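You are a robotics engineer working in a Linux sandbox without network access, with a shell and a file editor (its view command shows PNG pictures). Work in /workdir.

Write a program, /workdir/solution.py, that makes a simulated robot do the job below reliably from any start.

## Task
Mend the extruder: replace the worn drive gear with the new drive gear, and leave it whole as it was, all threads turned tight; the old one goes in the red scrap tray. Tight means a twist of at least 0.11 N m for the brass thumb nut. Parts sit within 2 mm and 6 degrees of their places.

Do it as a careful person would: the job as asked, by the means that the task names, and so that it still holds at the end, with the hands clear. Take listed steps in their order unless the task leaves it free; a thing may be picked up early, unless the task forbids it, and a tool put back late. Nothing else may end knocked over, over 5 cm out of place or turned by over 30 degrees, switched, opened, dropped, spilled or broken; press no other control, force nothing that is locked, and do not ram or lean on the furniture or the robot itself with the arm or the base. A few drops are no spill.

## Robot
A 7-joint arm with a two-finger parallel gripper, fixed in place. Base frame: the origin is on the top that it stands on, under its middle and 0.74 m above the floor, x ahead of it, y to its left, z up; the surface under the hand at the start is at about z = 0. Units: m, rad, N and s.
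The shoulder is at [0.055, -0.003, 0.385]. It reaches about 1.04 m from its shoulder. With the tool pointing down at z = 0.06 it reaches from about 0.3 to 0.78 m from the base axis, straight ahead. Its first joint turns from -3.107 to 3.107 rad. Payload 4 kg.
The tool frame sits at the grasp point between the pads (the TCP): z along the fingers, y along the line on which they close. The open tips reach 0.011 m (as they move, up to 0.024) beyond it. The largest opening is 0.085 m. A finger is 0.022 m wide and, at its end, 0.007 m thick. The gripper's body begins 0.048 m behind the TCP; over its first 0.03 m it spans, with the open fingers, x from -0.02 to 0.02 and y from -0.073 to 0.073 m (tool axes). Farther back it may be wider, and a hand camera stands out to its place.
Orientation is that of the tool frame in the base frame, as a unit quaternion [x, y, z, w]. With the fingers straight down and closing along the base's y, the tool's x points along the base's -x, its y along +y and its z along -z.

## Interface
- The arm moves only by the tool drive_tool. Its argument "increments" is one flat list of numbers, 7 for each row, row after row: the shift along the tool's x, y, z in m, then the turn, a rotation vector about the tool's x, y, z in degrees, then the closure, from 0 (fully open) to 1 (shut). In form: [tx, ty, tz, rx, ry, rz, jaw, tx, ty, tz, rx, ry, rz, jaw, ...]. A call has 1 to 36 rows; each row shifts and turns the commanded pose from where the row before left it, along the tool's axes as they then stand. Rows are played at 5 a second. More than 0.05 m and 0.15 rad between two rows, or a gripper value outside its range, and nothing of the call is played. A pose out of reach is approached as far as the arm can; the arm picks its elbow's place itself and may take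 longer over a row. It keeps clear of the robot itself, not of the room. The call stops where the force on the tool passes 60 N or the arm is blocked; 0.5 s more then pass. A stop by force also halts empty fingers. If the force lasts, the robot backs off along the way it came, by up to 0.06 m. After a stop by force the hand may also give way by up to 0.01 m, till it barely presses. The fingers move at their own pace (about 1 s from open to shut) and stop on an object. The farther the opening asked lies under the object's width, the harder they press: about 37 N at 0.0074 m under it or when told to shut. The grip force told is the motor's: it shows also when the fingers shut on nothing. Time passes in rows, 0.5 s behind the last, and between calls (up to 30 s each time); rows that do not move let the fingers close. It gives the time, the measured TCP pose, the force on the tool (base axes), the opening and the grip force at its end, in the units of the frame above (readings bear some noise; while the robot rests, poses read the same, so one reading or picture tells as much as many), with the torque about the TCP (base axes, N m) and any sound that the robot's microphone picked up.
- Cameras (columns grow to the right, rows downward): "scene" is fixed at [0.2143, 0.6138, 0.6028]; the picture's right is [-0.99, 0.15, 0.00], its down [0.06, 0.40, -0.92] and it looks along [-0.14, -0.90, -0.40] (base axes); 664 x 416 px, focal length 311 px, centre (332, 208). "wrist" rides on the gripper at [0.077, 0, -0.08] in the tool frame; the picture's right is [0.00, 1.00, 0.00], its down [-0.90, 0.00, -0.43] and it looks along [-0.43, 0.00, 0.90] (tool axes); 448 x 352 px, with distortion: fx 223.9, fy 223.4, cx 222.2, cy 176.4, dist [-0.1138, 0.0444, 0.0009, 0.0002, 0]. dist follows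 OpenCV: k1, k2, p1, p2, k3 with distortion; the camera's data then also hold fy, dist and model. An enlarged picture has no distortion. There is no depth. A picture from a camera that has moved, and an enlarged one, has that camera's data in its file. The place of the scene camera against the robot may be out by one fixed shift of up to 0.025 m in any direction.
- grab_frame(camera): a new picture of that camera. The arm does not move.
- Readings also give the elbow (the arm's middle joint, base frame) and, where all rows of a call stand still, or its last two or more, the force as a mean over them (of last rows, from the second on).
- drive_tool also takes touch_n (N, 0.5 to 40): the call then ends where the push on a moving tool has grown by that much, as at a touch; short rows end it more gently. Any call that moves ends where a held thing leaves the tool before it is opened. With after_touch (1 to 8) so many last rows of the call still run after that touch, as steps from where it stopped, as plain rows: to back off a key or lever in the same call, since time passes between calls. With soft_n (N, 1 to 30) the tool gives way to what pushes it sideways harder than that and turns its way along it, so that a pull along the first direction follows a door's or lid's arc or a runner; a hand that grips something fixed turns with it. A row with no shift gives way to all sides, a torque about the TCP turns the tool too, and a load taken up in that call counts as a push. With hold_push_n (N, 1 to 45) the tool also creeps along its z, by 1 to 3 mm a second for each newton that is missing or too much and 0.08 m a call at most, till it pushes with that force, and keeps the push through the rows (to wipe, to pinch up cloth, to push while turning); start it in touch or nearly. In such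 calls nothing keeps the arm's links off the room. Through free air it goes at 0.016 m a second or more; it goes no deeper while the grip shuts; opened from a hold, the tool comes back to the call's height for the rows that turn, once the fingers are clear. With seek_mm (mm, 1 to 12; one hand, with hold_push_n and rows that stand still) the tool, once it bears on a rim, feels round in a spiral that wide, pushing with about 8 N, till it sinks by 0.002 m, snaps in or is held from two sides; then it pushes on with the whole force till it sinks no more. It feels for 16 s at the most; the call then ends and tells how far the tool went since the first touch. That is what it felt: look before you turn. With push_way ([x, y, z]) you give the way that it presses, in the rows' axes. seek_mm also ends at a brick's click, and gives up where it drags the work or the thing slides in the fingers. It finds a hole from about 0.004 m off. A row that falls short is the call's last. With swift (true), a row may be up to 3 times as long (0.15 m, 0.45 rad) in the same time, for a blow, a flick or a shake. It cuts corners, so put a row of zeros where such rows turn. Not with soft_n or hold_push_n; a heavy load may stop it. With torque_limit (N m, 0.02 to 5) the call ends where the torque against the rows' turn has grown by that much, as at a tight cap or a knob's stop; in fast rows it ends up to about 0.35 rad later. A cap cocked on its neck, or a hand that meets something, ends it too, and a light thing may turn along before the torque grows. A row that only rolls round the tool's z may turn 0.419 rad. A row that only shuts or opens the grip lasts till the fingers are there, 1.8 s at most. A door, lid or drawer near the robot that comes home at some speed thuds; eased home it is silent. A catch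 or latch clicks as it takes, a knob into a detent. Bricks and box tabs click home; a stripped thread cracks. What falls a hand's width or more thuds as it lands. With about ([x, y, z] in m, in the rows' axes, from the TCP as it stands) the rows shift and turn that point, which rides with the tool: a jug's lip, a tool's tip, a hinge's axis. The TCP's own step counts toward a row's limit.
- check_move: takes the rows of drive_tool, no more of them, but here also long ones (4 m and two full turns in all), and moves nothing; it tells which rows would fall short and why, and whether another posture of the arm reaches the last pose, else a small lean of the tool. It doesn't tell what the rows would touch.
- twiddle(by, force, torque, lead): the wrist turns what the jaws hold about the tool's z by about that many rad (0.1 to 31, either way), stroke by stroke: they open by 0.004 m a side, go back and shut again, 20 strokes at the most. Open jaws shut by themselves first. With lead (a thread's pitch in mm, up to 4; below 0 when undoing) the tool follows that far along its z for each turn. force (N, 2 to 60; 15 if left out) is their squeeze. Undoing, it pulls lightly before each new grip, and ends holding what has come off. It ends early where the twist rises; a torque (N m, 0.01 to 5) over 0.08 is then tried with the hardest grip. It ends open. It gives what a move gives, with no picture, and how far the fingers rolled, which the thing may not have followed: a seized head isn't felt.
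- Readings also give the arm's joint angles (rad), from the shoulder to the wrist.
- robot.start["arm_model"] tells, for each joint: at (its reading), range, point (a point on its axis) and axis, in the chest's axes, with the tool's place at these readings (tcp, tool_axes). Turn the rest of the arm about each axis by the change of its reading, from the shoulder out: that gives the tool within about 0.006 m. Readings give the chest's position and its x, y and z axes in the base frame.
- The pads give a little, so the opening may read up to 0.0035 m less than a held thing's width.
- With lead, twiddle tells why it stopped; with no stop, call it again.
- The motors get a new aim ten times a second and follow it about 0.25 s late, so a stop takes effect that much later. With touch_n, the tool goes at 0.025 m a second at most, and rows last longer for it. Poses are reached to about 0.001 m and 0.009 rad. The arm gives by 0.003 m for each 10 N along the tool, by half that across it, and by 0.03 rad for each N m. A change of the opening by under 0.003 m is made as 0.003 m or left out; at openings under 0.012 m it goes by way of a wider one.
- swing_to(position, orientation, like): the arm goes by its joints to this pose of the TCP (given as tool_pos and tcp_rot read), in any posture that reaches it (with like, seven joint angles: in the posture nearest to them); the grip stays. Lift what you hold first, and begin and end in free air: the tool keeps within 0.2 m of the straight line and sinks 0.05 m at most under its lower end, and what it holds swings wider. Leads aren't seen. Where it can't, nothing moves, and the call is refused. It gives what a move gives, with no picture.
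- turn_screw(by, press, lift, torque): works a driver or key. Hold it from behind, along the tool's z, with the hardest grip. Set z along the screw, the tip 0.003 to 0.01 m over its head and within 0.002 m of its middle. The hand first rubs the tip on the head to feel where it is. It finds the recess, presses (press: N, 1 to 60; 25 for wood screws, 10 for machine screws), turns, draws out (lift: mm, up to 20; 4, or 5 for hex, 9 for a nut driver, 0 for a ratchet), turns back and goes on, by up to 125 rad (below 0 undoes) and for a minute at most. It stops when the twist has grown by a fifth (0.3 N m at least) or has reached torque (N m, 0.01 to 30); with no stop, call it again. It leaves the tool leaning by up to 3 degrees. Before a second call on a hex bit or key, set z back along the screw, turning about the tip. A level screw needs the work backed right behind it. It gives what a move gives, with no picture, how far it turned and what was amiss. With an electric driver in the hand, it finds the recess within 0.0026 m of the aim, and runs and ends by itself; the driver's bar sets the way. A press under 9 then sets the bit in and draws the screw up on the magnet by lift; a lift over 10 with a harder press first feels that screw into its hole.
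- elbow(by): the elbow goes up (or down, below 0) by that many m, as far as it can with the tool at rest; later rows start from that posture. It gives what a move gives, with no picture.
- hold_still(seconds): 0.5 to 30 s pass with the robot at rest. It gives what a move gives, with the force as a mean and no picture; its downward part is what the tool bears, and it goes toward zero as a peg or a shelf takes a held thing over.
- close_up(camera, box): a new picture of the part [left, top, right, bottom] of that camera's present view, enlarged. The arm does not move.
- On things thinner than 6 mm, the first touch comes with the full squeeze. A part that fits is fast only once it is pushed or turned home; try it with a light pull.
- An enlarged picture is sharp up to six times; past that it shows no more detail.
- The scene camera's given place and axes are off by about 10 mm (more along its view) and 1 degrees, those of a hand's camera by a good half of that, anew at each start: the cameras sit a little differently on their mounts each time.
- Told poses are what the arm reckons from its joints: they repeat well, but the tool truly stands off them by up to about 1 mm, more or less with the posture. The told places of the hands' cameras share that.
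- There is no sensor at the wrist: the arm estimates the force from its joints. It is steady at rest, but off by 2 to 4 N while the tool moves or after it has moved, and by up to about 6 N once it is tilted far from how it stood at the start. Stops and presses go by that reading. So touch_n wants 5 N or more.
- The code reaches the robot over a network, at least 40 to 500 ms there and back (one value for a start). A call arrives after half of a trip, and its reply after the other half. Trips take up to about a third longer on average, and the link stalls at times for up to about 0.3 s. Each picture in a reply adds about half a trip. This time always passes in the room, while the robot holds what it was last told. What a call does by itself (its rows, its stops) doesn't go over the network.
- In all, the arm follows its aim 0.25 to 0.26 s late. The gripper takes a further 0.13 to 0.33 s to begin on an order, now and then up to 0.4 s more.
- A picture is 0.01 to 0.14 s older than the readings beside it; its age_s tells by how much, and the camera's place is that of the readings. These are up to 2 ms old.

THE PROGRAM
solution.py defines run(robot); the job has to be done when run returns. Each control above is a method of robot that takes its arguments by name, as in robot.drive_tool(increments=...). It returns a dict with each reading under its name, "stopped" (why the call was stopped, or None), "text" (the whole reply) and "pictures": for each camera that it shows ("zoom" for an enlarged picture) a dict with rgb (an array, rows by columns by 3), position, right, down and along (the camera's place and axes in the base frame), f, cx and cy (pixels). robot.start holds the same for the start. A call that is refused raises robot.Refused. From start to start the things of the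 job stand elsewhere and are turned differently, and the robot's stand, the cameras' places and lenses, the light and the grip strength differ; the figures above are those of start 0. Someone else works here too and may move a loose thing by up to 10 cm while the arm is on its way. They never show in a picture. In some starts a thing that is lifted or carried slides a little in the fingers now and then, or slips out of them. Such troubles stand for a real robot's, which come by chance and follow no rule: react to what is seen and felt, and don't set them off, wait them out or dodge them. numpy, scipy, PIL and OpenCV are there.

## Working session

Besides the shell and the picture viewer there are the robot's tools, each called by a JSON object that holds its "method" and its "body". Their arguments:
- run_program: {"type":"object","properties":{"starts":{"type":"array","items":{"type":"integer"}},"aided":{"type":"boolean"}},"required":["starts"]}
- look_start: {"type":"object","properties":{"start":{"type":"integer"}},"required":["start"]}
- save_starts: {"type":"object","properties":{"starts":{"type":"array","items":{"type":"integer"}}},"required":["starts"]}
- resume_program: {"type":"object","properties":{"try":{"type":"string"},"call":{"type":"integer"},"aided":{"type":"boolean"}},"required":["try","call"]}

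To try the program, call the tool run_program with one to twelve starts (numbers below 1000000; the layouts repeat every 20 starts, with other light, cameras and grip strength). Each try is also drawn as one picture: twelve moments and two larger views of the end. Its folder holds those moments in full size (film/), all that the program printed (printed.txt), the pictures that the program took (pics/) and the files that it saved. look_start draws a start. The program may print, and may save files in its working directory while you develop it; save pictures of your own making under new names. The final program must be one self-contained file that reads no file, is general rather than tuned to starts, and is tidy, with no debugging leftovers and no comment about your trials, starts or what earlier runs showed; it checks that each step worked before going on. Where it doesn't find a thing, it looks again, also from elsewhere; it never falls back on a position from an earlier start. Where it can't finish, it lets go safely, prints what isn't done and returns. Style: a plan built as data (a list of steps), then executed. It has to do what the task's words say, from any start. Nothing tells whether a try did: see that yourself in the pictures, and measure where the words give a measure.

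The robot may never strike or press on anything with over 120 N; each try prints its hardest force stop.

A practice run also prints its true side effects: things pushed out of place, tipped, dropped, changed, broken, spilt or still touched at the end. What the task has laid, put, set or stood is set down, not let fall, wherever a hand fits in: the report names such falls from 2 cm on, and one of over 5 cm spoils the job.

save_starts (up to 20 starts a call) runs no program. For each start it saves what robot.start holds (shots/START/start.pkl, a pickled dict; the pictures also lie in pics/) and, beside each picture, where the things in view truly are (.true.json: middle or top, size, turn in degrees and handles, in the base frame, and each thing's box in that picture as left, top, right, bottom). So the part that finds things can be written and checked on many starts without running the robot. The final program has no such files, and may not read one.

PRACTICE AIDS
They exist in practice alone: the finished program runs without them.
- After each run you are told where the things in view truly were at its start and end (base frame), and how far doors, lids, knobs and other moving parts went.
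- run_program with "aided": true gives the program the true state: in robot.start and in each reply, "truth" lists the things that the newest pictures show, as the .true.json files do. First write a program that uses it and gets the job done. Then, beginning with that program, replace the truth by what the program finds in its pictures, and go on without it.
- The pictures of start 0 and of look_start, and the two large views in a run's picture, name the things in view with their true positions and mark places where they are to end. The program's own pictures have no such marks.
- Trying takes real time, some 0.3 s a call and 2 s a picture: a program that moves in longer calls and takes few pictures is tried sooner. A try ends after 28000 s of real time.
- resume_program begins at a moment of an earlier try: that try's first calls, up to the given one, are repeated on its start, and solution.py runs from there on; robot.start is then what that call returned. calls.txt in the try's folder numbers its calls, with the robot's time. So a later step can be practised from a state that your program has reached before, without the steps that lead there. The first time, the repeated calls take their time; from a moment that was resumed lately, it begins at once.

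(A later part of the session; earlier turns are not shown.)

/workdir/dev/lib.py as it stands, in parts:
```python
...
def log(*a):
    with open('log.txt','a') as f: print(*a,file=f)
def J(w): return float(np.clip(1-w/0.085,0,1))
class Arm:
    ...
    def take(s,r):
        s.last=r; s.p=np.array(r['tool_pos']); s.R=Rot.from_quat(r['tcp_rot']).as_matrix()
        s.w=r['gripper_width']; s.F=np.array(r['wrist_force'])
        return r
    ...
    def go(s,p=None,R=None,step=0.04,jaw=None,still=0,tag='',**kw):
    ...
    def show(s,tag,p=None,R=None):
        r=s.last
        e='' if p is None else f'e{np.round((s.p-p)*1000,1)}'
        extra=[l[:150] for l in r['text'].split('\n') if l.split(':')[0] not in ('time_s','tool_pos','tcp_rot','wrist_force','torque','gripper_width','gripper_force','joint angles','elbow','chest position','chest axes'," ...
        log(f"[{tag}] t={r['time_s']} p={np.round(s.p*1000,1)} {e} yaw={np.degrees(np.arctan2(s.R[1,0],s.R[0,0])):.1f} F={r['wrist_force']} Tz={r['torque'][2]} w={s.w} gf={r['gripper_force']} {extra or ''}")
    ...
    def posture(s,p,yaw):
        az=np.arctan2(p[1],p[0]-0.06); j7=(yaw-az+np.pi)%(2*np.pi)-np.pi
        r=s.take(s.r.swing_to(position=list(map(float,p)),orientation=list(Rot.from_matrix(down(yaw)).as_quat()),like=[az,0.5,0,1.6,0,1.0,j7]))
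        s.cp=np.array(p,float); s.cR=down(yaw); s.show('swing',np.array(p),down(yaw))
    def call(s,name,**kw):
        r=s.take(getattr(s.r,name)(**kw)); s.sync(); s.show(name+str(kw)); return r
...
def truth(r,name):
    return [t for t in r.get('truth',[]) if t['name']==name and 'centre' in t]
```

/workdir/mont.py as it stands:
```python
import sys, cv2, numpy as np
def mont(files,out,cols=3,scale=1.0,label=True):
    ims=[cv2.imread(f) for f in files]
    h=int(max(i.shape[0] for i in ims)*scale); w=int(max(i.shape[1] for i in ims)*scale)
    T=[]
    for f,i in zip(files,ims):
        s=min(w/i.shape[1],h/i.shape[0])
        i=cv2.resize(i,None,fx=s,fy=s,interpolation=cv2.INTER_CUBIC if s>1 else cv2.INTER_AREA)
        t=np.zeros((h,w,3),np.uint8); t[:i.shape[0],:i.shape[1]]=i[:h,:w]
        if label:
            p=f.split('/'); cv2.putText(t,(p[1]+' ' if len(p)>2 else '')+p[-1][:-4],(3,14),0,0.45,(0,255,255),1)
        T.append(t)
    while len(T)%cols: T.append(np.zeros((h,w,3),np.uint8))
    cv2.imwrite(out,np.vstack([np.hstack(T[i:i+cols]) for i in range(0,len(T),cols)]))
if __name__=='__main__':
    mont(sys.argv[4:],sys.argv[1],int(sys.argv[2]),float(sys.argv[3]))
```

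```bash
cd /workdir; grep -v "^\[go\]\|^\[back" runs/009_start0/log.txt | cut -c1-210
```

```text
[swing] t=250.5 p=[ 351.9 -430.9  169.9] e[-0.1 -0.9 -0.1] yaw=-90.2 F=[0.7, 1.0, 0.5] Tz=0.11 w=0.0547 gf=0.0 
[tip touch] t=255.3 p=[ 332.1 -499.8   24.2] e[0.1 0.2 9.2] yaw=-90.2 F=[-1.1, -0.1, 1.3] Tz=0.17 w=0.0177 gf=0.1 ["stopped in row 9: the force on the tool changed by as much as was asked; the commanded pose no
[between posts] t=261.3 p=[ 281.6 -430.    77.5] e[-0.4  0.  -0.5] yaw=-90.2 F=[1.6, 0.2, 0.9] Tz=0.12 w=0.0179 gf=0.1 
[grip] t=262.6 p=[ 282.  -430.    78.5] e[0.  0.  0.5] yaw=-90.2 F=[1.2, 1.0, 0.6] Tz=0.03 w=0.0131 gf=36.6 
[pull] t=263.6 p=[ 281.8 -430.1   79.5] e[-0.2 -0.1 -0.5] yaw=-90.2 F=[0.1, 0.9, 0.0] Tz=-0.03 w=0.0131 gf=36.5 
[pull] t=264.6 p=[ 282. -430.   82.] e[0. 0. 0.] yaw=-90.2 F=[0.4, -0.1, -1.6] Tz=0.11 w=0.0131 gf=36.7 
[pull] t=265.5 p=[ 282.3 -430.1   84. ] e[ 0.3 -0.1  0. ] yaw=-90.2 F=[0.7, 0.8, -1.3] Tz=0.0 w=0.0131 gf=36.6 
[pull] t=266.5 p=[ 282.1 -430.3   85.8] e[ 0.1 -0.3 -0.2] yaw=-90.2 F=[0.1, 0.9, -1.7] Tz=0.02 w=0.0131 gf=36.8 
[pull] t=267.5 p=[ 282.2 -430.2   87.7] e[ 0.2 -0.2 -0.3] yaw=-90.2 F=[0.7, 0.9, -1.3] Tz=0.04 w=0.0131 gf=36.5 
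[pull] t=268.4 p=[ 282.2 -430.2   89.9] e[ 0.2 -0.2 -0.1] yaw=-90.2 F=[1.7, 0.5, 0.1] Tz=0.08 w=0.0131 gf=36.8 
[tray] t=276.3 p=[ 391.9 -570.4   34.3] e[-0.1 -0.4 14.3] yaw=-90.2 F=[1.6, -0.1, 1.2] Tz=0.25 w=0.0131 gf=36.8 ["stopped in row 9: the force on the tool changed by as much as was asked; the commanded pose now 
[grip] t=277.5 p=[ 391.9 -570.3   34.2] e[-0.1 -0.3 -0.1] yaw=-90.2 F=[1.8, -0.3, 0.0] Tz=0.26 w=0.0255 gf=0.0 
   truth [([0.392, -0.57, 0.011], 90.0, 0)]
[grip] t=286.1 p=[ 347.3 -345.    29.4] e[-0.7  0.  -0.6] yaw=0.2 F=[0.8, 0.8, 0.6] Tz=0.04 w=0.0136 gf=37.5 
[gear in] t=293.7 p=[ 281.9 -430.4   89.9] e[-0.1 -0.4 15.9] yaw=-90.0 F=[0.5, 0.1, 1.6] Tz=0.24 w=0.0136 gf=36.9 ["stopped in row 6: the force on the tool changed by as much as was asked; the commanded pose no
[push] t=294.9 p=[ 281.9 -430.5   89.9] e[-0.1 -0.5  2. ] yaw=-90.0 F=[0.0, 1.0, 5.4] Tz=0.25 w=0.0136 gf=36.9 
[push] t=296.1 p=[ 281.9 -430.5   89.9] e[-0.1 -0.5  4. ] yaw=-90.0 F=[-0.6, 2.2, 9.5] Tz=0.25 w=0.0136 gf=36.6 
[push] t=297.2 p=[ 282.  -430.6   89.9] e[ 0.  -0.6  6. ] yaw=-90.0 F=[-1.3, 3.3, 13.6] Tz=0.25 w=0.0136 gf=36.5 
[grip] t=299.6 p=[ 282.1 -430.6   88.9] e[ 0.1 -0.6  0. ] yaw=-90.0 F=[0.7, -0.1, 0.3] Tz=0.28 w=0.0184 gf=0.1 
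   truth [([0.281, -0.437, 0.062], -12.0, 61)]
[grip] t=307.1 p=[ 431.5 -370.4   24.1] e[-0.1 -0.2 -0.4] yaw=0.1 F=[0.3, 0.4, 0.1] Tz=0.15 w=0.04 gf=35.7 
[insert] t=315.6 p=[ 281.7 -430.1   95.3] e[ 0.1  0.5 11.3] yaw=-89.9 F=[-1.3, 1.5, 1.4] Tz=0.05 w=0.04 gf=35.3 ["stopped in row 12: the force on the tool changed by as much as was asked; the commanded pose now
[grip] t=316.9 p=[ 281.6 -431.    95.2] e[ 0.  -0.4 -0.1] yaw=-89.9 F=[-0.6, 1.2, 0.3] Tz=0.04 w=0.052 gf=0.1 
   truth [([0.282, -0.43, 0.076], 90.0, 7)]
[grip] t=322.4 p=[ 292.4 -540.1   24.5] e[-0.3  0.3  0.4] yaw=-89.8 F=[0.3, 0.3, 0.0] Tz=0.11 w=0.04 gf=36.6 
[insert] t=329.8 p=[ 281.8 -430.   106.7] e[-0.3 -0.1 12. ] yaw=-89.8 F=[1.1, -0.2, 1.4] Tz=0.21 w=0.04 gf=36.2 ["stopped in row 9: the force on the tool changed by as much as was asked; the commanded pose now 
[grip] t=331.0 p=[ 281.8 -430.   106.6] e[-0.3 -0.1 -0.1] yaw=-89.8 F=[1.2, -0.4, 0.8] Tz=0.2 w=0.052 gf=0.2 
   truth [([0.282, -0.43, 0.086], 90.0, 6)]
[grip] t=337.7 p=[ 402.4 -461.    26.3] e[-0.2 -0.6  0.3] yaw=-0.1 F=[0.1, -0.3, -0.6] Tz=0.14 w=0.0179 gf=36.7 
[nut on] t=344.2 p=[ 297.6 -445.8  121.8] e[-0.2 -0.3 15.3] yaw=34.4 F=[0.0, -0.3, 0.6] Tz=0.18 w=0.0179 gf=36.4 ["stopped in row 5: the force on the tool changed by as much as was asked; the commanded pose now
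[in 0] t=347.8 p=[ 297.  -446.1  120.1]  yaw=-85.7 F=[0.5, -1.0, 1.2] Tz=0.16 w=0.0179 gf=36.8 
   truth [([0.297, -0.445, 0.097], -54.0, 6), ([0.452, -0.459, 0.005], 38.0, 0)]
[in 1] t=352.6 p=[ 297.6 -445.6  119.7]  yaw=20.3 F=[-1.7, 0.4, 0.5] Tz=0.1 w=0.0179 gf=36.9 ['stopped in row 3: the torque grew by the amount asked; the commanded pose is now the measured one']
   truth [([0.298, -0.445, 0.096], -67.0, 6)]
[rest] t=353.8 p=[ 297.6 -445.7  119.6]  yaw=20.3 F=[-1.3, 0.6, 0.5] Tz=0.1 w=0.0179 gf=36.7 
[open] t=355.1 p=[ 297.6 -445.7  119.5]  yaw=20.3 F=[-1.3, 0.5, 0.5] Tz=0.09 w=0.0248 gf=0.1 
   truth [([0.298, -0.445, 0.096], -66.0, 9)]
[twiddle{'by': 3, 'lead': 0.7, 'torque': 0.15, 'force': 30}] t=364.4 p=[ 298.9 -445.3  120.6]  yaw=-151.8 F=[0.4, 0.7, 1.0] Tz=-0.03 w=0.0276 gf=0.0 ['fingers rolled: 3.002', 'strokes: 2']
time_s: 364.4
tool_pos: [0.2989, -0.4453, 0.1206]
tcp_rot: [-0.244, 0.97, 0.001, 0.0]
wrist_force: [0.4, 0.7, 1.0]
mean force: [0.59, 0.34, 1.7]
torque: [0.07, 0.13, -0.03]
gripper_width: 0.0276
gripper_force: 0.0
joint angles: [-0.785, 0.855, 0.485, 1.653, -0.529, 0.768, -1.133]
elbow: [0.282, -0.23, 0.6589]
chest position: [0.0001, 0.0001, 0.3847]
chest axes: [[1.0, 0.0, 0.0], [0.0, 1.0, 0.0], [0.0, 0.0, 1.0]]
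fingers rolled: 3.002
strokes: 2
   truth [([0.298, -0.445, 0.096], 120.0, 8), ([0.452, -0.459, 0.005], 38.0, 0)]
[grip] t=375.6 p=[ 450.9 -460.1   26.7] e[-0.7  0.1  0.7] yaw=0.0 F=[0.2, 0.4, 0.9] Tz=0.06 w=0.0177 gf=36.9 
[nut on] t=382.4 p=[ 265.4 -414.7  117. ] e[-1.  -0.5 10.5] yaw=34.3 F=[0.1, -0.4, 1.8] Tz=0.1 w=0.0177 gf=36.7 ["stopped in row 8: the force on the tool changed by as much as was asked; the commanded pose now 
[in 0] t=385.6 p=[ 265.5 -413.2  116.4]  yaw=-22.7 F=[1.1, -1.7, 0.8] Tz=0.12 w=0.0177 gf=36.1 ['stopped in row 4: the torque grew by the amount asked; the commanded pose is now the measured one']
   truth [([0.297, -0.445, 0.098], 119.0, 7), ([0.267, -0.414, 0.094], 16.0, 0)]
[rest] t=386.9 p=[ 265.7 -413.2  116.5]  yaw=-22.7 F=[0.9, -0.7, 0.6] Tz=0.12 w=0.0177 gf=36.7 
[tight 0] t=388.1 p=[ 265.7 -413.2  116.5]  yaw=-24.7 F=[0.4, -1.2, 0.7] Tz=0.13 w=0.0177 gf=36.4 
   truth [([0.297, -0.445, 0.098], 120.0, 7), ([0.267, -0.414, 0.094], 14.0, 0)]
[tight 1] t=389.3 p=[ 265.7 -413.2  116.5]  yaw=-26.5 F=[0.4, 0.1, 0.4] Tz=0.09 w=0.0177 gf=36.8 
[tight 2] t=390.5 p=[ 265.8 -413.2  116.5]  yaw=-28.8 F=[0.0, -0.9, 0.7] Tz=0.24 w=0.0177 gf=36.4 
[tight 3] t=391.6 p=[ 265.7 -413.2  116.5]  yaw=-30.9 F=[0.4, 0.0, -0.1] Tz=0.03 w=0.0177 gf=36.7 
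[tight 4] t=392.8 p=[ 265.7 -413.1  116.5]  yaw=-32.6 F=[-0.5, 0.9, -0.6] Tz=0.23 w=0.0177 gf=37.1 
   truth [([0.297, -0.445, 0.098], 120.0, 7), ([0.267, -0.414, 0.094], 6.0, 0)]
[tight 5] t=394.1 p=[ 265.8 -413.1  116.5]  yaw=-34.8 F=[-0.4, 0.7, -0.9] Tz=0.07 w=0.0177 gf=36.4 
[tight 6] t=395.2 p=[ 265.8 -413.   116.5]  yaw=-36.6 F=[-0.6, 0.0, 0.0] Tz=0.14 w=0.0177 gf=36.5 
[tight 7] t=396.4 p=[ 265.8 -413.   116.5]  yaw=-38.6 F=[0.6, -0.2, 0.9] Tz=0.11 w=0.0177 gf=36.6 
[tight 8] t=397.5 p=[ 265.8 -413.   116.5]  yaw=-40.9 F=[1.5, 0.0, 1.5] Tz=0.09 w=0.0177 gf=36.9 
   truth [([0.297, -0.445, 0.098], 120.0, 7), ([0.267, -0.414, 0.094], -2.0, 0)]
[tight 9] t=398.8 p=[ 265.9 -412.9  116.5]  yaw=-42.8 F=[1.2, -0.2, 1.7] Tz=0.08 w=0.0177 gf=36.5 
[tight 10] t=399.9 p=[ 265.8 -413.   116.5]  yaw=-44.6 F=[0.6, -0.5, 1.9] Tz=0.09 w=0.0177 gf=36.5 
[tight 11] t=401.1 p=[ 265.8 -413.   116.5]  yaw=-46.7 F=[1.5, -0.2, 0.0] Tz=0.1 w=0.0177 gf=36.6 
[tight 12] t=402.2 p=[ 266.  -412.9  116.5]  yaw=-48.8 F=[0.4, 0.1, 0.3] Tz=0.12 w=0.0177 gf=37.1 
   truth [([0.297, -0.445, 0.098], 120.0, 7), ([0.267, -0.414, 0.094], -10.0, 1)]
[tight 13] t=403.5 p=[ 266.  -412.9  116.5]  yaw=-50.6 F=[0.5, 0.0, -0.2] Tz=0.15 w=0.0177 gf=36.4 
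[tight 14] t=404.7 p=[ 265.7 -413.   116.5]  yaw=-52.8 F=[1.4, 0.3, -0.3] Tz=0.17 w=0.0177 gf=36.9 
[tight 15] t=405.8 p=[ 265.7 -413.   116.5]  yaw=-54.6 F=[0.1, -0.1, -0.3] Tz=0.07 w=0.0177 gf=36.7 
[tight 16] t=407.0 p=[ 265.7 -413.   116.5]  yaw=-56.6 F=[0.6, -0.7, -0.7] Tz=-0.09 w=0.0177 gf=37.1 
   truth [([0.297, -0.445, 0.098], 120.0, 7), ([0.266, -0.414, 0.094], -18.0, 1)]
[tight 17] t=408.2 p=[ 265.6 -413.   116.5]  yaw=-58.8 F=[1.0, -0.9, -0.5] Tz=0.01 w=0.0177 gf=37.1 
[tight 18] t=409.4 p=[ 265.6 -413.1  116.5]  yaw=-60.7 F=[1.6, -0.3, -0.7] Tz=0.09 w=0.0177 gf=36.4 
[tight 19] t=410.6 p=[ 265.6 -413.1  116.5]  yaw=-62.5 F=[0.0, 0.3, 0.5] Tz=0.08 w=0.0177 gf=37.3 
[tight 20] t=411.7 p=[ 265.6 -413.1  116.5]  yaw=-64.7 F=[-0.6, 0.6, 1.2] Tz=-0.05 w=0.0177 gf=36.6 
   truth [([0.297, -0.445, 0.098], 120.0, 7), ([0.266, -0.415, 0.094], -26.0, 1)]
[tight 21] t=412.9 p=[ 265.6 -413.1  116.5]  yaw=-66.5 F=[0.4, 0.4, 0.9] Tz=0.13 w=0.0177 gf=36.7 
[tight 22] t=414.1 p=[ 265.7 -413.1  116.5]  yaw=-68.7 F=[0.5, -0.3, 1.5] Tz=0.09 w=0.0177 gf=37.1 
[tight 23] t=415.3 p=[ 265.8 -413.   116.5]  yaw=-70.7 F=[0.3, -0.2, 0.6] Tz=0.11 w=0.0177 gf=36.5 
[tight 24] t=416.4 p=[ 265.7 -413.1  116.5]  yaw=-72.6 F=[0.3, 0.3, 0.5] Tz=0.12 w=0.0177 gf=36.7 
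   truth [([0.297, -0.445, 0.098], 120.0, 7), ([0.266, -0.415, 0.094], -34.0, 1)]
```

```bash
cd /workdir; ls runs/009_start0/pics/*zoom.png | head -16 | tr '\n' ' '; python3 mont.py pics/m.png 4 1 $(ls runs/009_start0/pics/*zoom.png | sed -n '1,3p;5,13p')
```

```text
runs/009_start0/pics/144_zoom.png runs/009_start0/pics/154_zoom.png runs/009_start0/pics/156_zoom.png runs/009_start0/pics/158_zoom.png runs/009_start0/pics/167_zoom.png runs/009_start0/pics/169_zoom.png runs/009_start0/pics/176_zoom.png runs/009_start0/pics/178_zoom.png runs/009_start0/pics/183_zoom.png runs/009_start0/pics/186_zoom.png runs/009_start0/pics/188_zoom.png runs/009_start0/pics/190_zoom.png runs/009_start0/pics/194_zoom.png runs/009_start0/pics/200_zoom.png runs/009_start0/pics/207_zoom.png runs/009_start0/pics/209_zoom.png 
```

View /workdir/pics/m.png

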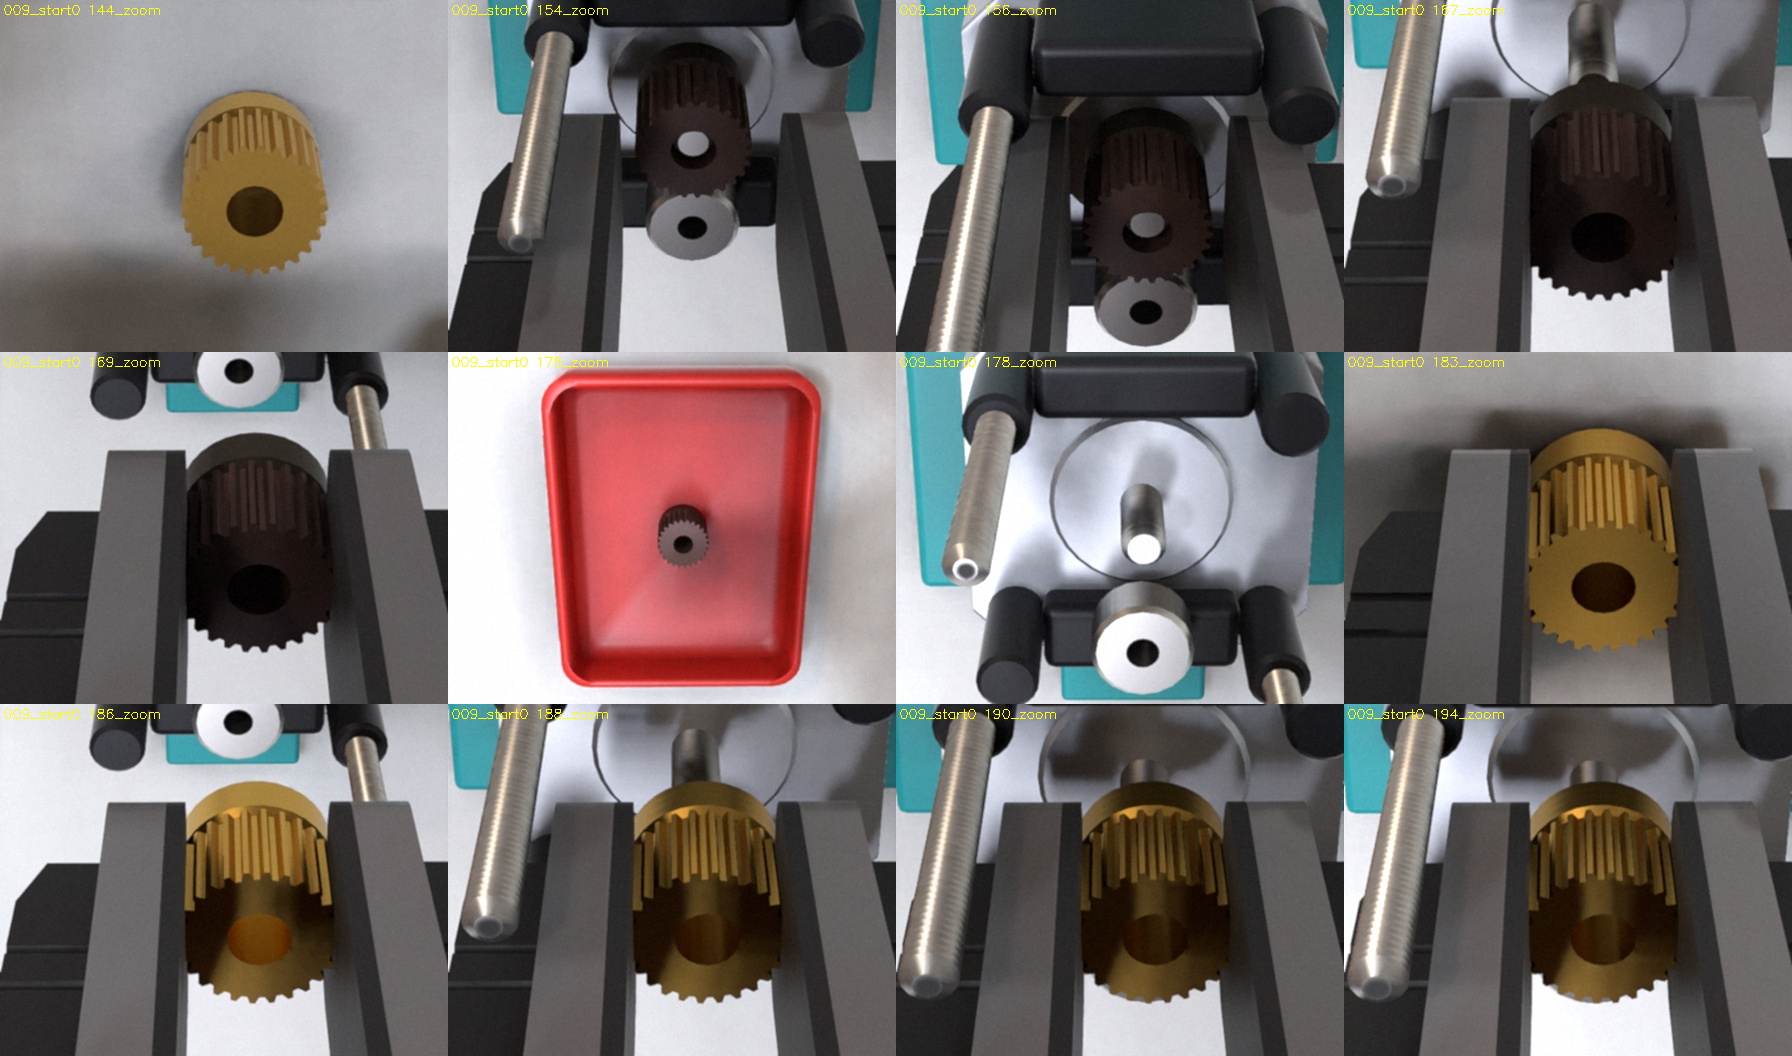

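```bash
cd /workdir; cat > dev/e7.py <<'E'
def run(robot):
    a=Arm(robot)
    f=truth(robot.start,'extruder fan')[0]; O=np.array(f['centre'])*[1,1,0]; Y=np.radians(f['yaw']); Re=Rot.from_rotvec([0,0,Y]).as_matrix()
    def E(x,y,z): return O+Re@np.array([x,y,z])
    var={322:'A',269:'B',378:'C',484:'D',167:'E'}[int(round(a.p[0]*1000))]
    def raw(rows,tag=None,**kw):
        r=a.take(robot.drive_tool(increments=[float(v) for row in rows for v in row],**kw))
        if tag: a.show(tag)
        return r
    def nut():
        t=truth(robot.grab_frame(camera='wrist'),'brass thumb nut'); t=min(t,key=lambda t:np.linalg.norm(np.array(t['centre'])[:2]-a.p[:2])); return (t['yaw']-f['yaw']+180)%360-180,t['centre'][2]
    def turn(deg,jaw,step=20):
        n=int(np.ceil(abs(deg)/step)); return [[0,0,0,0,0,deg/n,jaw]]*n
    op=J(0.025); S=lambda j,n=1:[[0]*6+[j]]*n
    def probe(deg,step=5,jaw=1.0):
        t0=raw(S(op,1))['torque'][2]; t1=raw(S(jaw,2))['torque'][2]
        r=raw(turn(deg,jaw,step)+S(jaw,2)); t2=r['torque'][2]; g=r['gripper_force']; r2=raw(S(op,2)); t3=r2['torque'][2]
        log(f'probe {deg}: T {t0} {t1} {t2} {t3} held {t2-t3:.2f} gf {g} nut',nut(),[l for l in (r['text']+'\n'+r2['text']).split('\n') if 'sound' in l or 'crack' in l])
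    a.go([a.p[0],a.p[1],0.38]); a.posture(E(-0.0155,-0.0155,0.3),Y+np.pi+1.2)
    a.go(E(-0.0155,-0.0155,0.14),jaw=op); a.go(E(-0.0155,-0.0155,0.1105),step=0.02); log(var,nut())
    if var=='A':
        raw(S(1.0)+turn(-60,1.0)+S(op),'loosen'); log(nut())
        for i in range(16): probe(10)
    elif var in 'BC':
        for i in range(2): raw(S(1.0)+turn(-90,1.0)+S(op)+turn(90,op),'loosen'); log(nut())
        r=a.call('twiddle',by=6,lead=0.7,torque=0.15 if var=='B' else 0.25,force=30); log(nut())
        for i in range(4): probe(3)
    elif var=='D':
        raw(S(1.0)+turn(-60,1.0),'loosen'); log(nut())
        for i in range(20):
            r=raw(turn(8,1.0)+S(1.0,2),f'tight {i}'); log(nut())
    else:
        raw(turn(-60,op))
        for d in (2,2,3,4,6,8,-2,-3,-4,-6,-8,-10): probe(d)
E
cat dev/lib.py dev/e7.py > solution.py
```

```text
(no output)
```

{"method": "run_program", "body": {"starts": [0,3,5,4,7], "aided": true}}

```text
start 0: the program ran to its end; ended at 96 s after 87 calls; force stops 0; side effects: none; picture: runs/010_start0/film.png
truly, at the start (base frame, m): new drive gear middle [0.348, -0.345, 0.007], turned 75.0 degrees; extruder heat sink middle [0.282, -0.43, 0.069], turned 90.0 degrees; extruder fan middle [0.282, -0.43, 0.079], turned 90.0 degrees; brass thumb nut middle [0.298, -0.446, 0.089], turned 90.0 degrees; brass thumb nut middle [0.266, -0.414, 0.089], turned 90.0 degrees; red scrap tray top [0.392, -0.57, 0.004], turned 90.0 degrees; leaflet middle [0.105, -0.35, 0.133], turned 91.0 degrees; red scrap tray middle [0.392, -0.57, 0.01], turned 90.0 degrees; nozzle case middle [0.377, -0.725, 0.025], turned 90.0 degrees; nozzle wire case middle [0.442, -0.75, 0.031], turned 90.0 degrees
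truly, at the end (base frame, m): new drive gear middle [0.348, -0.345, 0.007], turned 75.0 degrees; extruder heat sink middle [0.282, -0.43, 0.069], turned 90.0 degrees; extruder fan middle [0.282, -0.43, 0.079], turned 90.0 degrees; brass thumb nut middle [0.298, -0.446, 0.089], turned 71.0 degrees; brass thumb nut middle [0.267, -0.414, 0.089], turned 90.0 degrees; red scrap tray top [0.392, -0.57, 0.004], turned 90.0 degrees; red scrap tray middle [0.392, -0.57, 0.01], turned 90.0 degrees; leaflet middle [0.105, -0.35, 0.133], turned 91.0 degrees; nozzle case middle [0.377, -0.725, 0.025], turned 90.0 degrees; nozzle wire case middle [0.442, -0.75, 0.031], turned 90.0 degrees; bed spray bottle middle [0.417, -0.835, 0.05], turned 90.0 degrees

start 3: the program ran to its end; ended at 56 s after 31 calls; force stops 0; side effects: none; picture: runs/010_start3/film.png
truly, at the start (base frame, m): new drive gear middle [0.388, 0.372, 0.007], turned -170.0 degrees; extruder heat sink middle [0.43, 0.282, 0.069], turned -180.0 degrees; extruder fan middle [0.43, 0.282, 0.079], turned -180.0 degrees; brass thumb nut middle [0.446, 0.298, 0.089], turned -180.0 degrees; brass thumb nut middle [0.414, 0.266, 0.089], turned -180.0 degrees; red scrap tray top [0.57, 0.392, 0.004], turned 180.0 degrees; red scrap tray middle [0.57, 0.392, 0.01], turned 180.0 degrees
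truly, at the end (base frame, m): new drive gear middle [0.388, 0.372, 0.007], turned -170.0 degrees; extruder heat sink middle [0.43, 0.282, 0.069], turned 180.0 degrees; extruder fan middle [0.43, 0.282, 0.079], turned 180.0 degrees; brass thumb nut middle [0.446, 0.298, 0.089], turned 166.0 degrees; brass thumb nut middle [0.414, 0.266, 0.089], turned -180.0 degrees; red scrap tray top [0.57, 0.392, 0.004], turned 180.0 degrees; red scrap tray middle [0.57, 0.392, 0.01], turned 180.0 degrees; leaflet middle [0.386, 0.056, 0.133], turned 172.0 degrees; nozzle case middle [0.725, 0.377, 0.025], turned 180.0 degrees; nozzle wire case middle [0.75, 0.442, 0.031], turned 180.0 degrees; bed spray bottle middle [0.835, 0.417, 0.05], turned 180.0 degrees

start 5: the program ran to its end; ended at 61 s after 31 calls; force stops 0; side effects: none; picture: runs/010_start5/film.png
truly, at the start (base frame, m): new drive gear middle [0.441, -0.345, 0.007], turned 89.0 degrees; extruder heat sink middle [0.332, -0.43, 0.069], turned 90.0 degrees; extruder fan middle [0.332, -0.43, 0.079], turned 90.0 degrees; brass thumb nut middle [0.347, -0.446, 0.089], turned 90.0 degrees; brass thumb nut middle [0.316, -0.415, 0.089], turned 90.0 degrees; red scrap tray top [0.442, -0.57, 0.004], turned 90.0 degrees; leaflet middle [0.147, -0.348, 0.133], turned 101.0 degrees; red scrap tray middle [0.442, -0.57, 0.01], turned 90.0 degrees
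truly, at the end (base frame, m): extruder heat sink middle [0.332, -0.43, 0.069], turned 90.0 degrees; extruder fan middle [0.332, -0.43, 0.079], turned 90.0 degrees; brass thumb nut middle [0.347, -0.446, 0.089], turned 70.0 degrees; brass thumb nut middle [0.316, -0.415, 0.089], turned 90.0 degrees; red scrap tray top [0.442, -0.57, 0.004], turned 90.0 degrees; red scrap tray middle [0.442, -0.57, 0.01], turned 90.0 degrees; leaflet middle [0.147, -0.348, 0.133], turned 101.0 degrees; nozzle wire case middle [0.492, -0.75, 0.031], turned 90.0 degrees

start 4: the program ran to its end; ended at 37 s after 47 calls; force stops 0; side effects: ext nut0 is still touched; picture: runs/010_start4/film.png
truly, at the start (base frame, m): new drive gear middle [0.353, 0.392, 0.007], turned 168.0 degrees; extruder heat sink middle [0.43, 0.282, 0.069], turned -180.0 degrees; extruder fan middle [0.43, 0.282, 0.079], turned -180.0 degrees; brass thumb nut middle [0.446, 0.298, 0.089], turned -180.0 degrees; brass thumb nut middle [0.414, 0.266, 0.089], turned -180.0 degrees; red scrap tray top [0.57, 0.392, 0.004], turned 180.0 degrees; leaflet middle [0.418, 0.014, 0.133], turned 169.0 degrees; red scrap tray middle [0.57, 0.392, 0.01], turned 180.0 degrees; nozzle case middle [0.725, 0.377, 0.025], turned 180.0 degrees
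truly, at the end (base frame, m): new drive gear middle [0.353, 0.392, 0.007], turned 168.0 degrees; extruder heat sink middle [0.43, 0.282, 0.069], turned 180.0 degrees; extruder fan middle [0.43, 0.282, 0.079], turned -180.0 degrees; brass thumb nut middle [0.446, 0.298, 0.089], turned 159.0 degrees; brass thumb nut middle [0.414, 0.267, 0.089], turned -180.0 degrees; red scrap tray top [0.57, 0.392, 0.004], turned 180.0 degrees; red scrap tray middle [0.57, 0.392, 0.01], turned 180.0 degrees; leaflet middle [0.418, 0.014, 0.133], turned 169.0 degrees; nozzle case middle [0.725, 0.377, 0.025], turned 180.0 degrees; nozzle wire case middle [0.75, 0.442, 0.031], turned 180.0 degrees; bed spray bottle middle [0.835, 0.417, 0.05], turned 180.0 degrees

start 7: the program ran to its end; ended at 75 s after 66 calls; force stops 0; side effects: none; picture: runs/010_start7/film.png
truly, at the start (base frame, m): new drive gear middle [0.35, 0.405, 0.007], turned 152.0 degrees; extruder heat sink middle [0.43, 0.282, 0.069], turned -180.0 degrees; extruder fan middle [0.43, 0.282, 0.079], turned -180.0 degrees; brass thumb nut middle [0.446, 0.298, 0.089], turned -180.0 degrees; brass thumb nut middle [0.414, 0.266, 0.089], turned -180.0 degrees; red scrap tray top [0.57, 0.392, 0.004], turned 180.0 degrees
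truly, at the end (base frame, m): new drive gear middle [0.35, 0.405, 0.007], turned 152.0 degrees; extruder heat sink middle [0.43, 0.282, 0.069], turned 180.0 degrees; extruder fan middle [0.43, 0.282, 0.079], turned 180.0 degrees; brass thumb nut middle [0.446, 0.298, 0.089], turned 179.0 degrees; brass thumb nut middle [0.414, 0.266, 0.089], turned -180.0 degrees; red scrap tray top [0.57, 0.392, 0.004], turned 180.0 degrees; red scrap tray middle [0.57, 0.392, 0.01], turned 180.0 degrees; leaflet middle [0.358, 0.076, 0.133], turned -173.0 degrees; nozzle case middle [0.725, 0.377, 0.025], turned 180.0 degrees; nozzle wire case middle [0.75, 0.442, 0.031], turned 180.0 degrees; bed spray bottle middle [0.835, 0.417, 0.05], turned 180.0 degrees
```

```bash
cd /workdir; for s in 0 3 5 7; do grep -v "^\[go\]\|^\[swing" runs/010_start$s/log.txt | cut -c1-330; done; grep -v "^\[go\]\|^\[swing" runs/010_start4/log.txt | sed 's/p=\[[^]]*\]//' | paste - - | cut -c1-200
```

```text
A (0.0, 0.089)
[loosen] t=15.1 p=[ 296.9 -445.7  109.9]  yaw=38.9 F=[1.0, 0.0, -0.1] Tz=0.11 w=0.0244 gf=0.1 
(57.0, 0.089)
probe 10: T 0.11 0.16 0.02 0.01 held 0.01 gf 37.1 nut (47.0, 0.089) []
probe 10: T 0.01 0.01 0.21 0.22 held -0.01 gf 36.8 nut (37.0, 0.089) []
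probe 10: T 0.22 0.21 0.08 0.0 held 0.08 gf 36.6 nut (27.0, 0.089) []
probe 10: T 0.0 -0.01 0.01 0.04 held -0.03 gf 36.4 nut (17.0, 0.089) []
probe 10: T 0.04 0.09 0.15 0.08 held 0.07 gf 36.7 nut (7.0, 0.089) []
probe 10: T 0.08 0.06 0.06 0.13 held -0.07 gf 36.8 nut (-3.0, 0.089) []
probe 10: T 0.13 0.21 0.25 -0.01 held 0.26 gf 36.8 nut (-12.0, 0.089) []
probe 10: T -0.01 -0.07 0.09 0.06 held 0.03 gf 36.5 nut (-18.0, 0.089) []
probe 10: T 0.06 0.05 0.07 0.17 held -0.10 gf 37.0 nut (-18.0, 0.089) []
probe 10: T 0.17 0.15 0.22 0.06 held 0.16 gf 36.1 nut (-18.0, 0.089) []
probe 10: T 0.06 0.09 0.37 0.17 held 0.20 gf 36.1 nut (-18.0, 0.089) []
probe 10: T 0.17 0.11 0.14 0.07 held 0.07 gf 37.2 nut (-19.0, 0.089) []
probe 10: T 0.08 -0.11 0.21 0.07 held 0.14 gf 36.8 nut (-19.0, 0.089) []
probe 10: T 0.07 0.0 0.26 0.2 held 0.06 gf 36.8 nut (-19.0, 0.089) []
probe 10: T 0.21 0.21 0.24 0.05 held 0.19 gf 36.6 nut (-19.0, 0.089) []
probe 10: T 0.05 0.16 0.01 0.0 held 0.01 gf 37.0 nut (-19.0, 0.089) []
B (0.0, 0.089)
[loosen] t=13.2 p=[445.7 297.1 110.8]  yaw=68.4 F=[1.4, -0.5, -0.8] Tz=-0.17 w=0.0243 gf=0.1 
(86.0, 0.089)
[loosen] t=17.5 p=[445.4 297.5 110.4]  yaw=68.7 F=[0.2, 0.9, -0.7] Tz=-0.05 w=0.0255 gf=0.1 
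(177.0, 0.089)
[twiddle{'by': 6, 'lead': 0.7, 'torque': 0.15, 'force': 30}] t=35.5 p=[445.1 298.  110.6]  yaw=-50.1 F=[-0.7, 0.7, -0.2] Tz=-0.11 w=0.0264 gf=0.1 ['fingers rolled: 3.072', 'strokes: 3', 'stopped: the twist at the wrist rose to the torque asked for']
(-5.0, 0.089)
probe 3: T -0.11 -0.1 -0.02 -0.18 held 0.16 gf 38.6 nut (-7.0, 0.089) []
probe 3: T -0.18 -0.29 0.02 -0.2 held 0.22 gf 38.6 nut (-9.0, 0.089) []
probe 3: T -0.2 -0.22 0.02 -0.17 held 0.19 gf 39.4 nut (-12.0, 0.089) []
probe 3: T -0.17 -0.16 0.09 -0.15 held 0.24 gf 38.2 nut (-14.0, 0.089) []
C (0.0, 0.089)
[loosen] t=17.3 p=[ 348.  -445.1  110.9]  yaw=-21.5 F=[-0.2, -0.3, 0.9] Tz=0.28 w=0.0255 gf=0.1 
(87.0, 0.089)
[loosen] t=22.3 p=[ 347.6 -445.5  110.7]  yaw=-21.6 F=[-0.5, -0.4, 0.3] Tz=0.04 w=0.0255 gf=0.1 
(177.0, 0.089)
[twiddle{'by': 6, 'lead': 0.7, 'torque': 0.25, 'force': 30}] t=40.4 p=[ 347.  -445.8  110.1]  yaw=-151.8 F=[-0.2, 0.4, 0.2] Tz=0.24 w=0.0262 gf=0.0 ['fingers rolled: 3.072', 'strokes: 3', 'stopped: the twist at the wrist rose to the torque asked for']
(-16.0, 0.089)
probe 3: T 0.23 0.19 0.41 0.21 held 0.20 gf 44.8 nut (-16.0, 0.089) []
probe 3: T 0.18 0.33 0.44 0.14 held 0.30 gf 44.8 nut (-18.0, 0.089) []
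probe 3: T 0.15 0.22 0.23 0.03 held 0.20 gf 44.5 nut (-20.0, 0.089) []
probe 3: T 0.01 0.05 0.27 0.07 held 0.20 gf 44.2 nut (-20.0, 0.089) []
E (0.0, 0.089)
probe 2: T 0.01 0.1 0.09 0.01 held 0.08 gf 42.8 nut (-2.0, 0.089) []
probe 2: T 0.0 0.05 0.06 0.01 held 0.05 gf 43.0 nut (-4.0, 0.089) []
probe 3: T 0.01 0.01 0.09 0.02 held 0.07 gf 42.9 nut (-7.0, 0.089) []
probe 4: T 0.02 0.13 0.12 0.03 held 0.09 gf 42.7 nut (-11.0, 0.089) []
probe 6: T 0.03 0.12 0.16 0.06 held 0.10 gf 42.8 nut (-16.0, 0.089) []
probe 8: T 0.04 0.17 0.18 0.02 held 0.16 gf 43.1 nut (-16.0, 0.089) []
probe -2: T 0.01 0.02 -0.09 0.03 held -0.12 gf 42.5 nut (-16.0, 0.089) []
probe -3: T 0.02 -0.03 -0.11 0.06 held -0.17 gf 43.2 nut (-16.0, 0.089) []
probe -4: T 0.07 0.12 0.02 0.08 held -0.06 gf 42.7 nut (-16.0, 0.089) []
probe -6: T 0.08 0.08 -0.14 -0.01 held -0.13 gf 43.1 nut (-16.0, 0.089) []
probe -8: T -0.02 0.01 -0.17 -0.03 held -0.14 gf 43.2 nut (-11.0, 0.089) []
probe -10: T -0.03 -0.04 -0.12 -0.04 held -0.08 gf 42.7 nut (-1.0, 0.089) []
D (0.0, 0.089)	[loosen] t=12.1   yaw=128.8 F=[-1.5, 0.5, 1.7] Tz=0.06 w=0.0176 gf=39.6 
(57.0, 0.089)	[tight 0] t=13.4   yaw=120.8 F=[-1.7, -0.5, 1.5] Tz=-0.08 w=0.0176 gf=39.5 
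(49.0, 0.089)	[tight 1] t=14.6   yaw=112.8 F=[-2.2, 0.7, 0.7] Tz=-0.05 w=0.0176 gf=39.7 
(41.0, 0.089)	[tight 2] t=15.9   yaw=104.7 F=[-1.0, 0.5, 1.3] Tz=-0.03 w=0.0176 gf=39.7 
(33.0, 0.089)	[tight 3] t=17.1   yaw=96.6 F=[-2.5, -0.3, 2.5] Tz=-0.07 w=0.0176 gf=39.8 
(24.0, 0.089)	[tight 4] t=18.4   yaw=88.9 F=[-2.1, -0.5, 2.7] Tz=-0.02 w=0.0176 gf=39.7 
(17.0, 0.089)	[tight 5] t=19.6   yaw=80.9 F=[-1.3, 0.1, 2.3] Tz=0.13 w=0.0176 gf=40.1 
(9.0, 0.089)	[tight 6] t=20.9   yaw=72.9 F=[0.0, 0.7, -0.7] Tz=0.08 w=0.0176 gf=40.0 
(1.0, 0.089)	[tight 7] t=22.1   yaw=65.0 F=[-1.5, 1.6, 0.3] Tz=0.19 w=0.0176 gf=39.5 
(-7.0, 0.089)	[tight 8] t=23.5   yaw=57.1 F=[-0.8, 1.3, 2.1] Tz=0.15 w=0.0176 gf=39.7 
(-14.0, 0.089)	[tight 9] t=24.8   yaw=49.0 F=[-0.2, 0.9, 1.7] Tz=0.19 w=0.0176 gf=39.7 
(-19.0, 0.089)	[tight 10] t=26.1   yaw=41.0 F=[0.5, 0.5, 1.1] Tz=0.09 w=0.018 gf=40.3 
(-19.0, 0.089)	[tight 11] t=27.3   yaw=32.9 F=[-1.5, -0.7, 3.2] Tz=0.15 w=0.0176 gf=39.5 
(-19.0, 0.089)	[tight 12] t=28.6   yaw=25.2 F=[-0.5, -0.8, 3.4] Tz=0.03 w=0.0172 gf=39.6 
(-19.0, 0.089)	[tight 13] t=29.8   yaw=17.0 F=[0.9, 0.1, 0.6] Tz=0.02 w=0.0176 gf=39.5 
(-20.0, 0.089)	[tight 14] t=31.1   yaw=8.8 F=[1.0, -2.0, 0.2] Tz=-0.07 w=0.018 gf=40.0 
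(-20.0, 0.089)	[tight 15] t=32.3   yaw=0.8 F=[-1.6, -3.1, 3.3] Tz=-0.04 w=0.0176 gf=39.4 
(-20.0, 0.089)	[tight 16] t=33.5   yaw=-6.9 F=[-0.3, -0.1, 0.2] Tz=0.14 w=0.0176 gf=39.6 
(-20.0, 0.089)	[tight 17] t=34.8   yaw=-15.1 F=[-1.1, 0.8, 1.0] Tz=0.03 w=0.018 gf=39.6 
(-21.0, 0.089)	[tight 18] t=36.0   yaw=-23.1 F=[0.0, -1.3, 0.3] Tz=0.16 w=0.018 gf=39.0 
(-21.0, 0.089)	[tight 19] t=37.3   yaw=-31.3 F=[-1.9, -0.5, 3.0] Tz=-0.1 w=0.0176 gf=41.0 
(-21.0, 0.089)	
```

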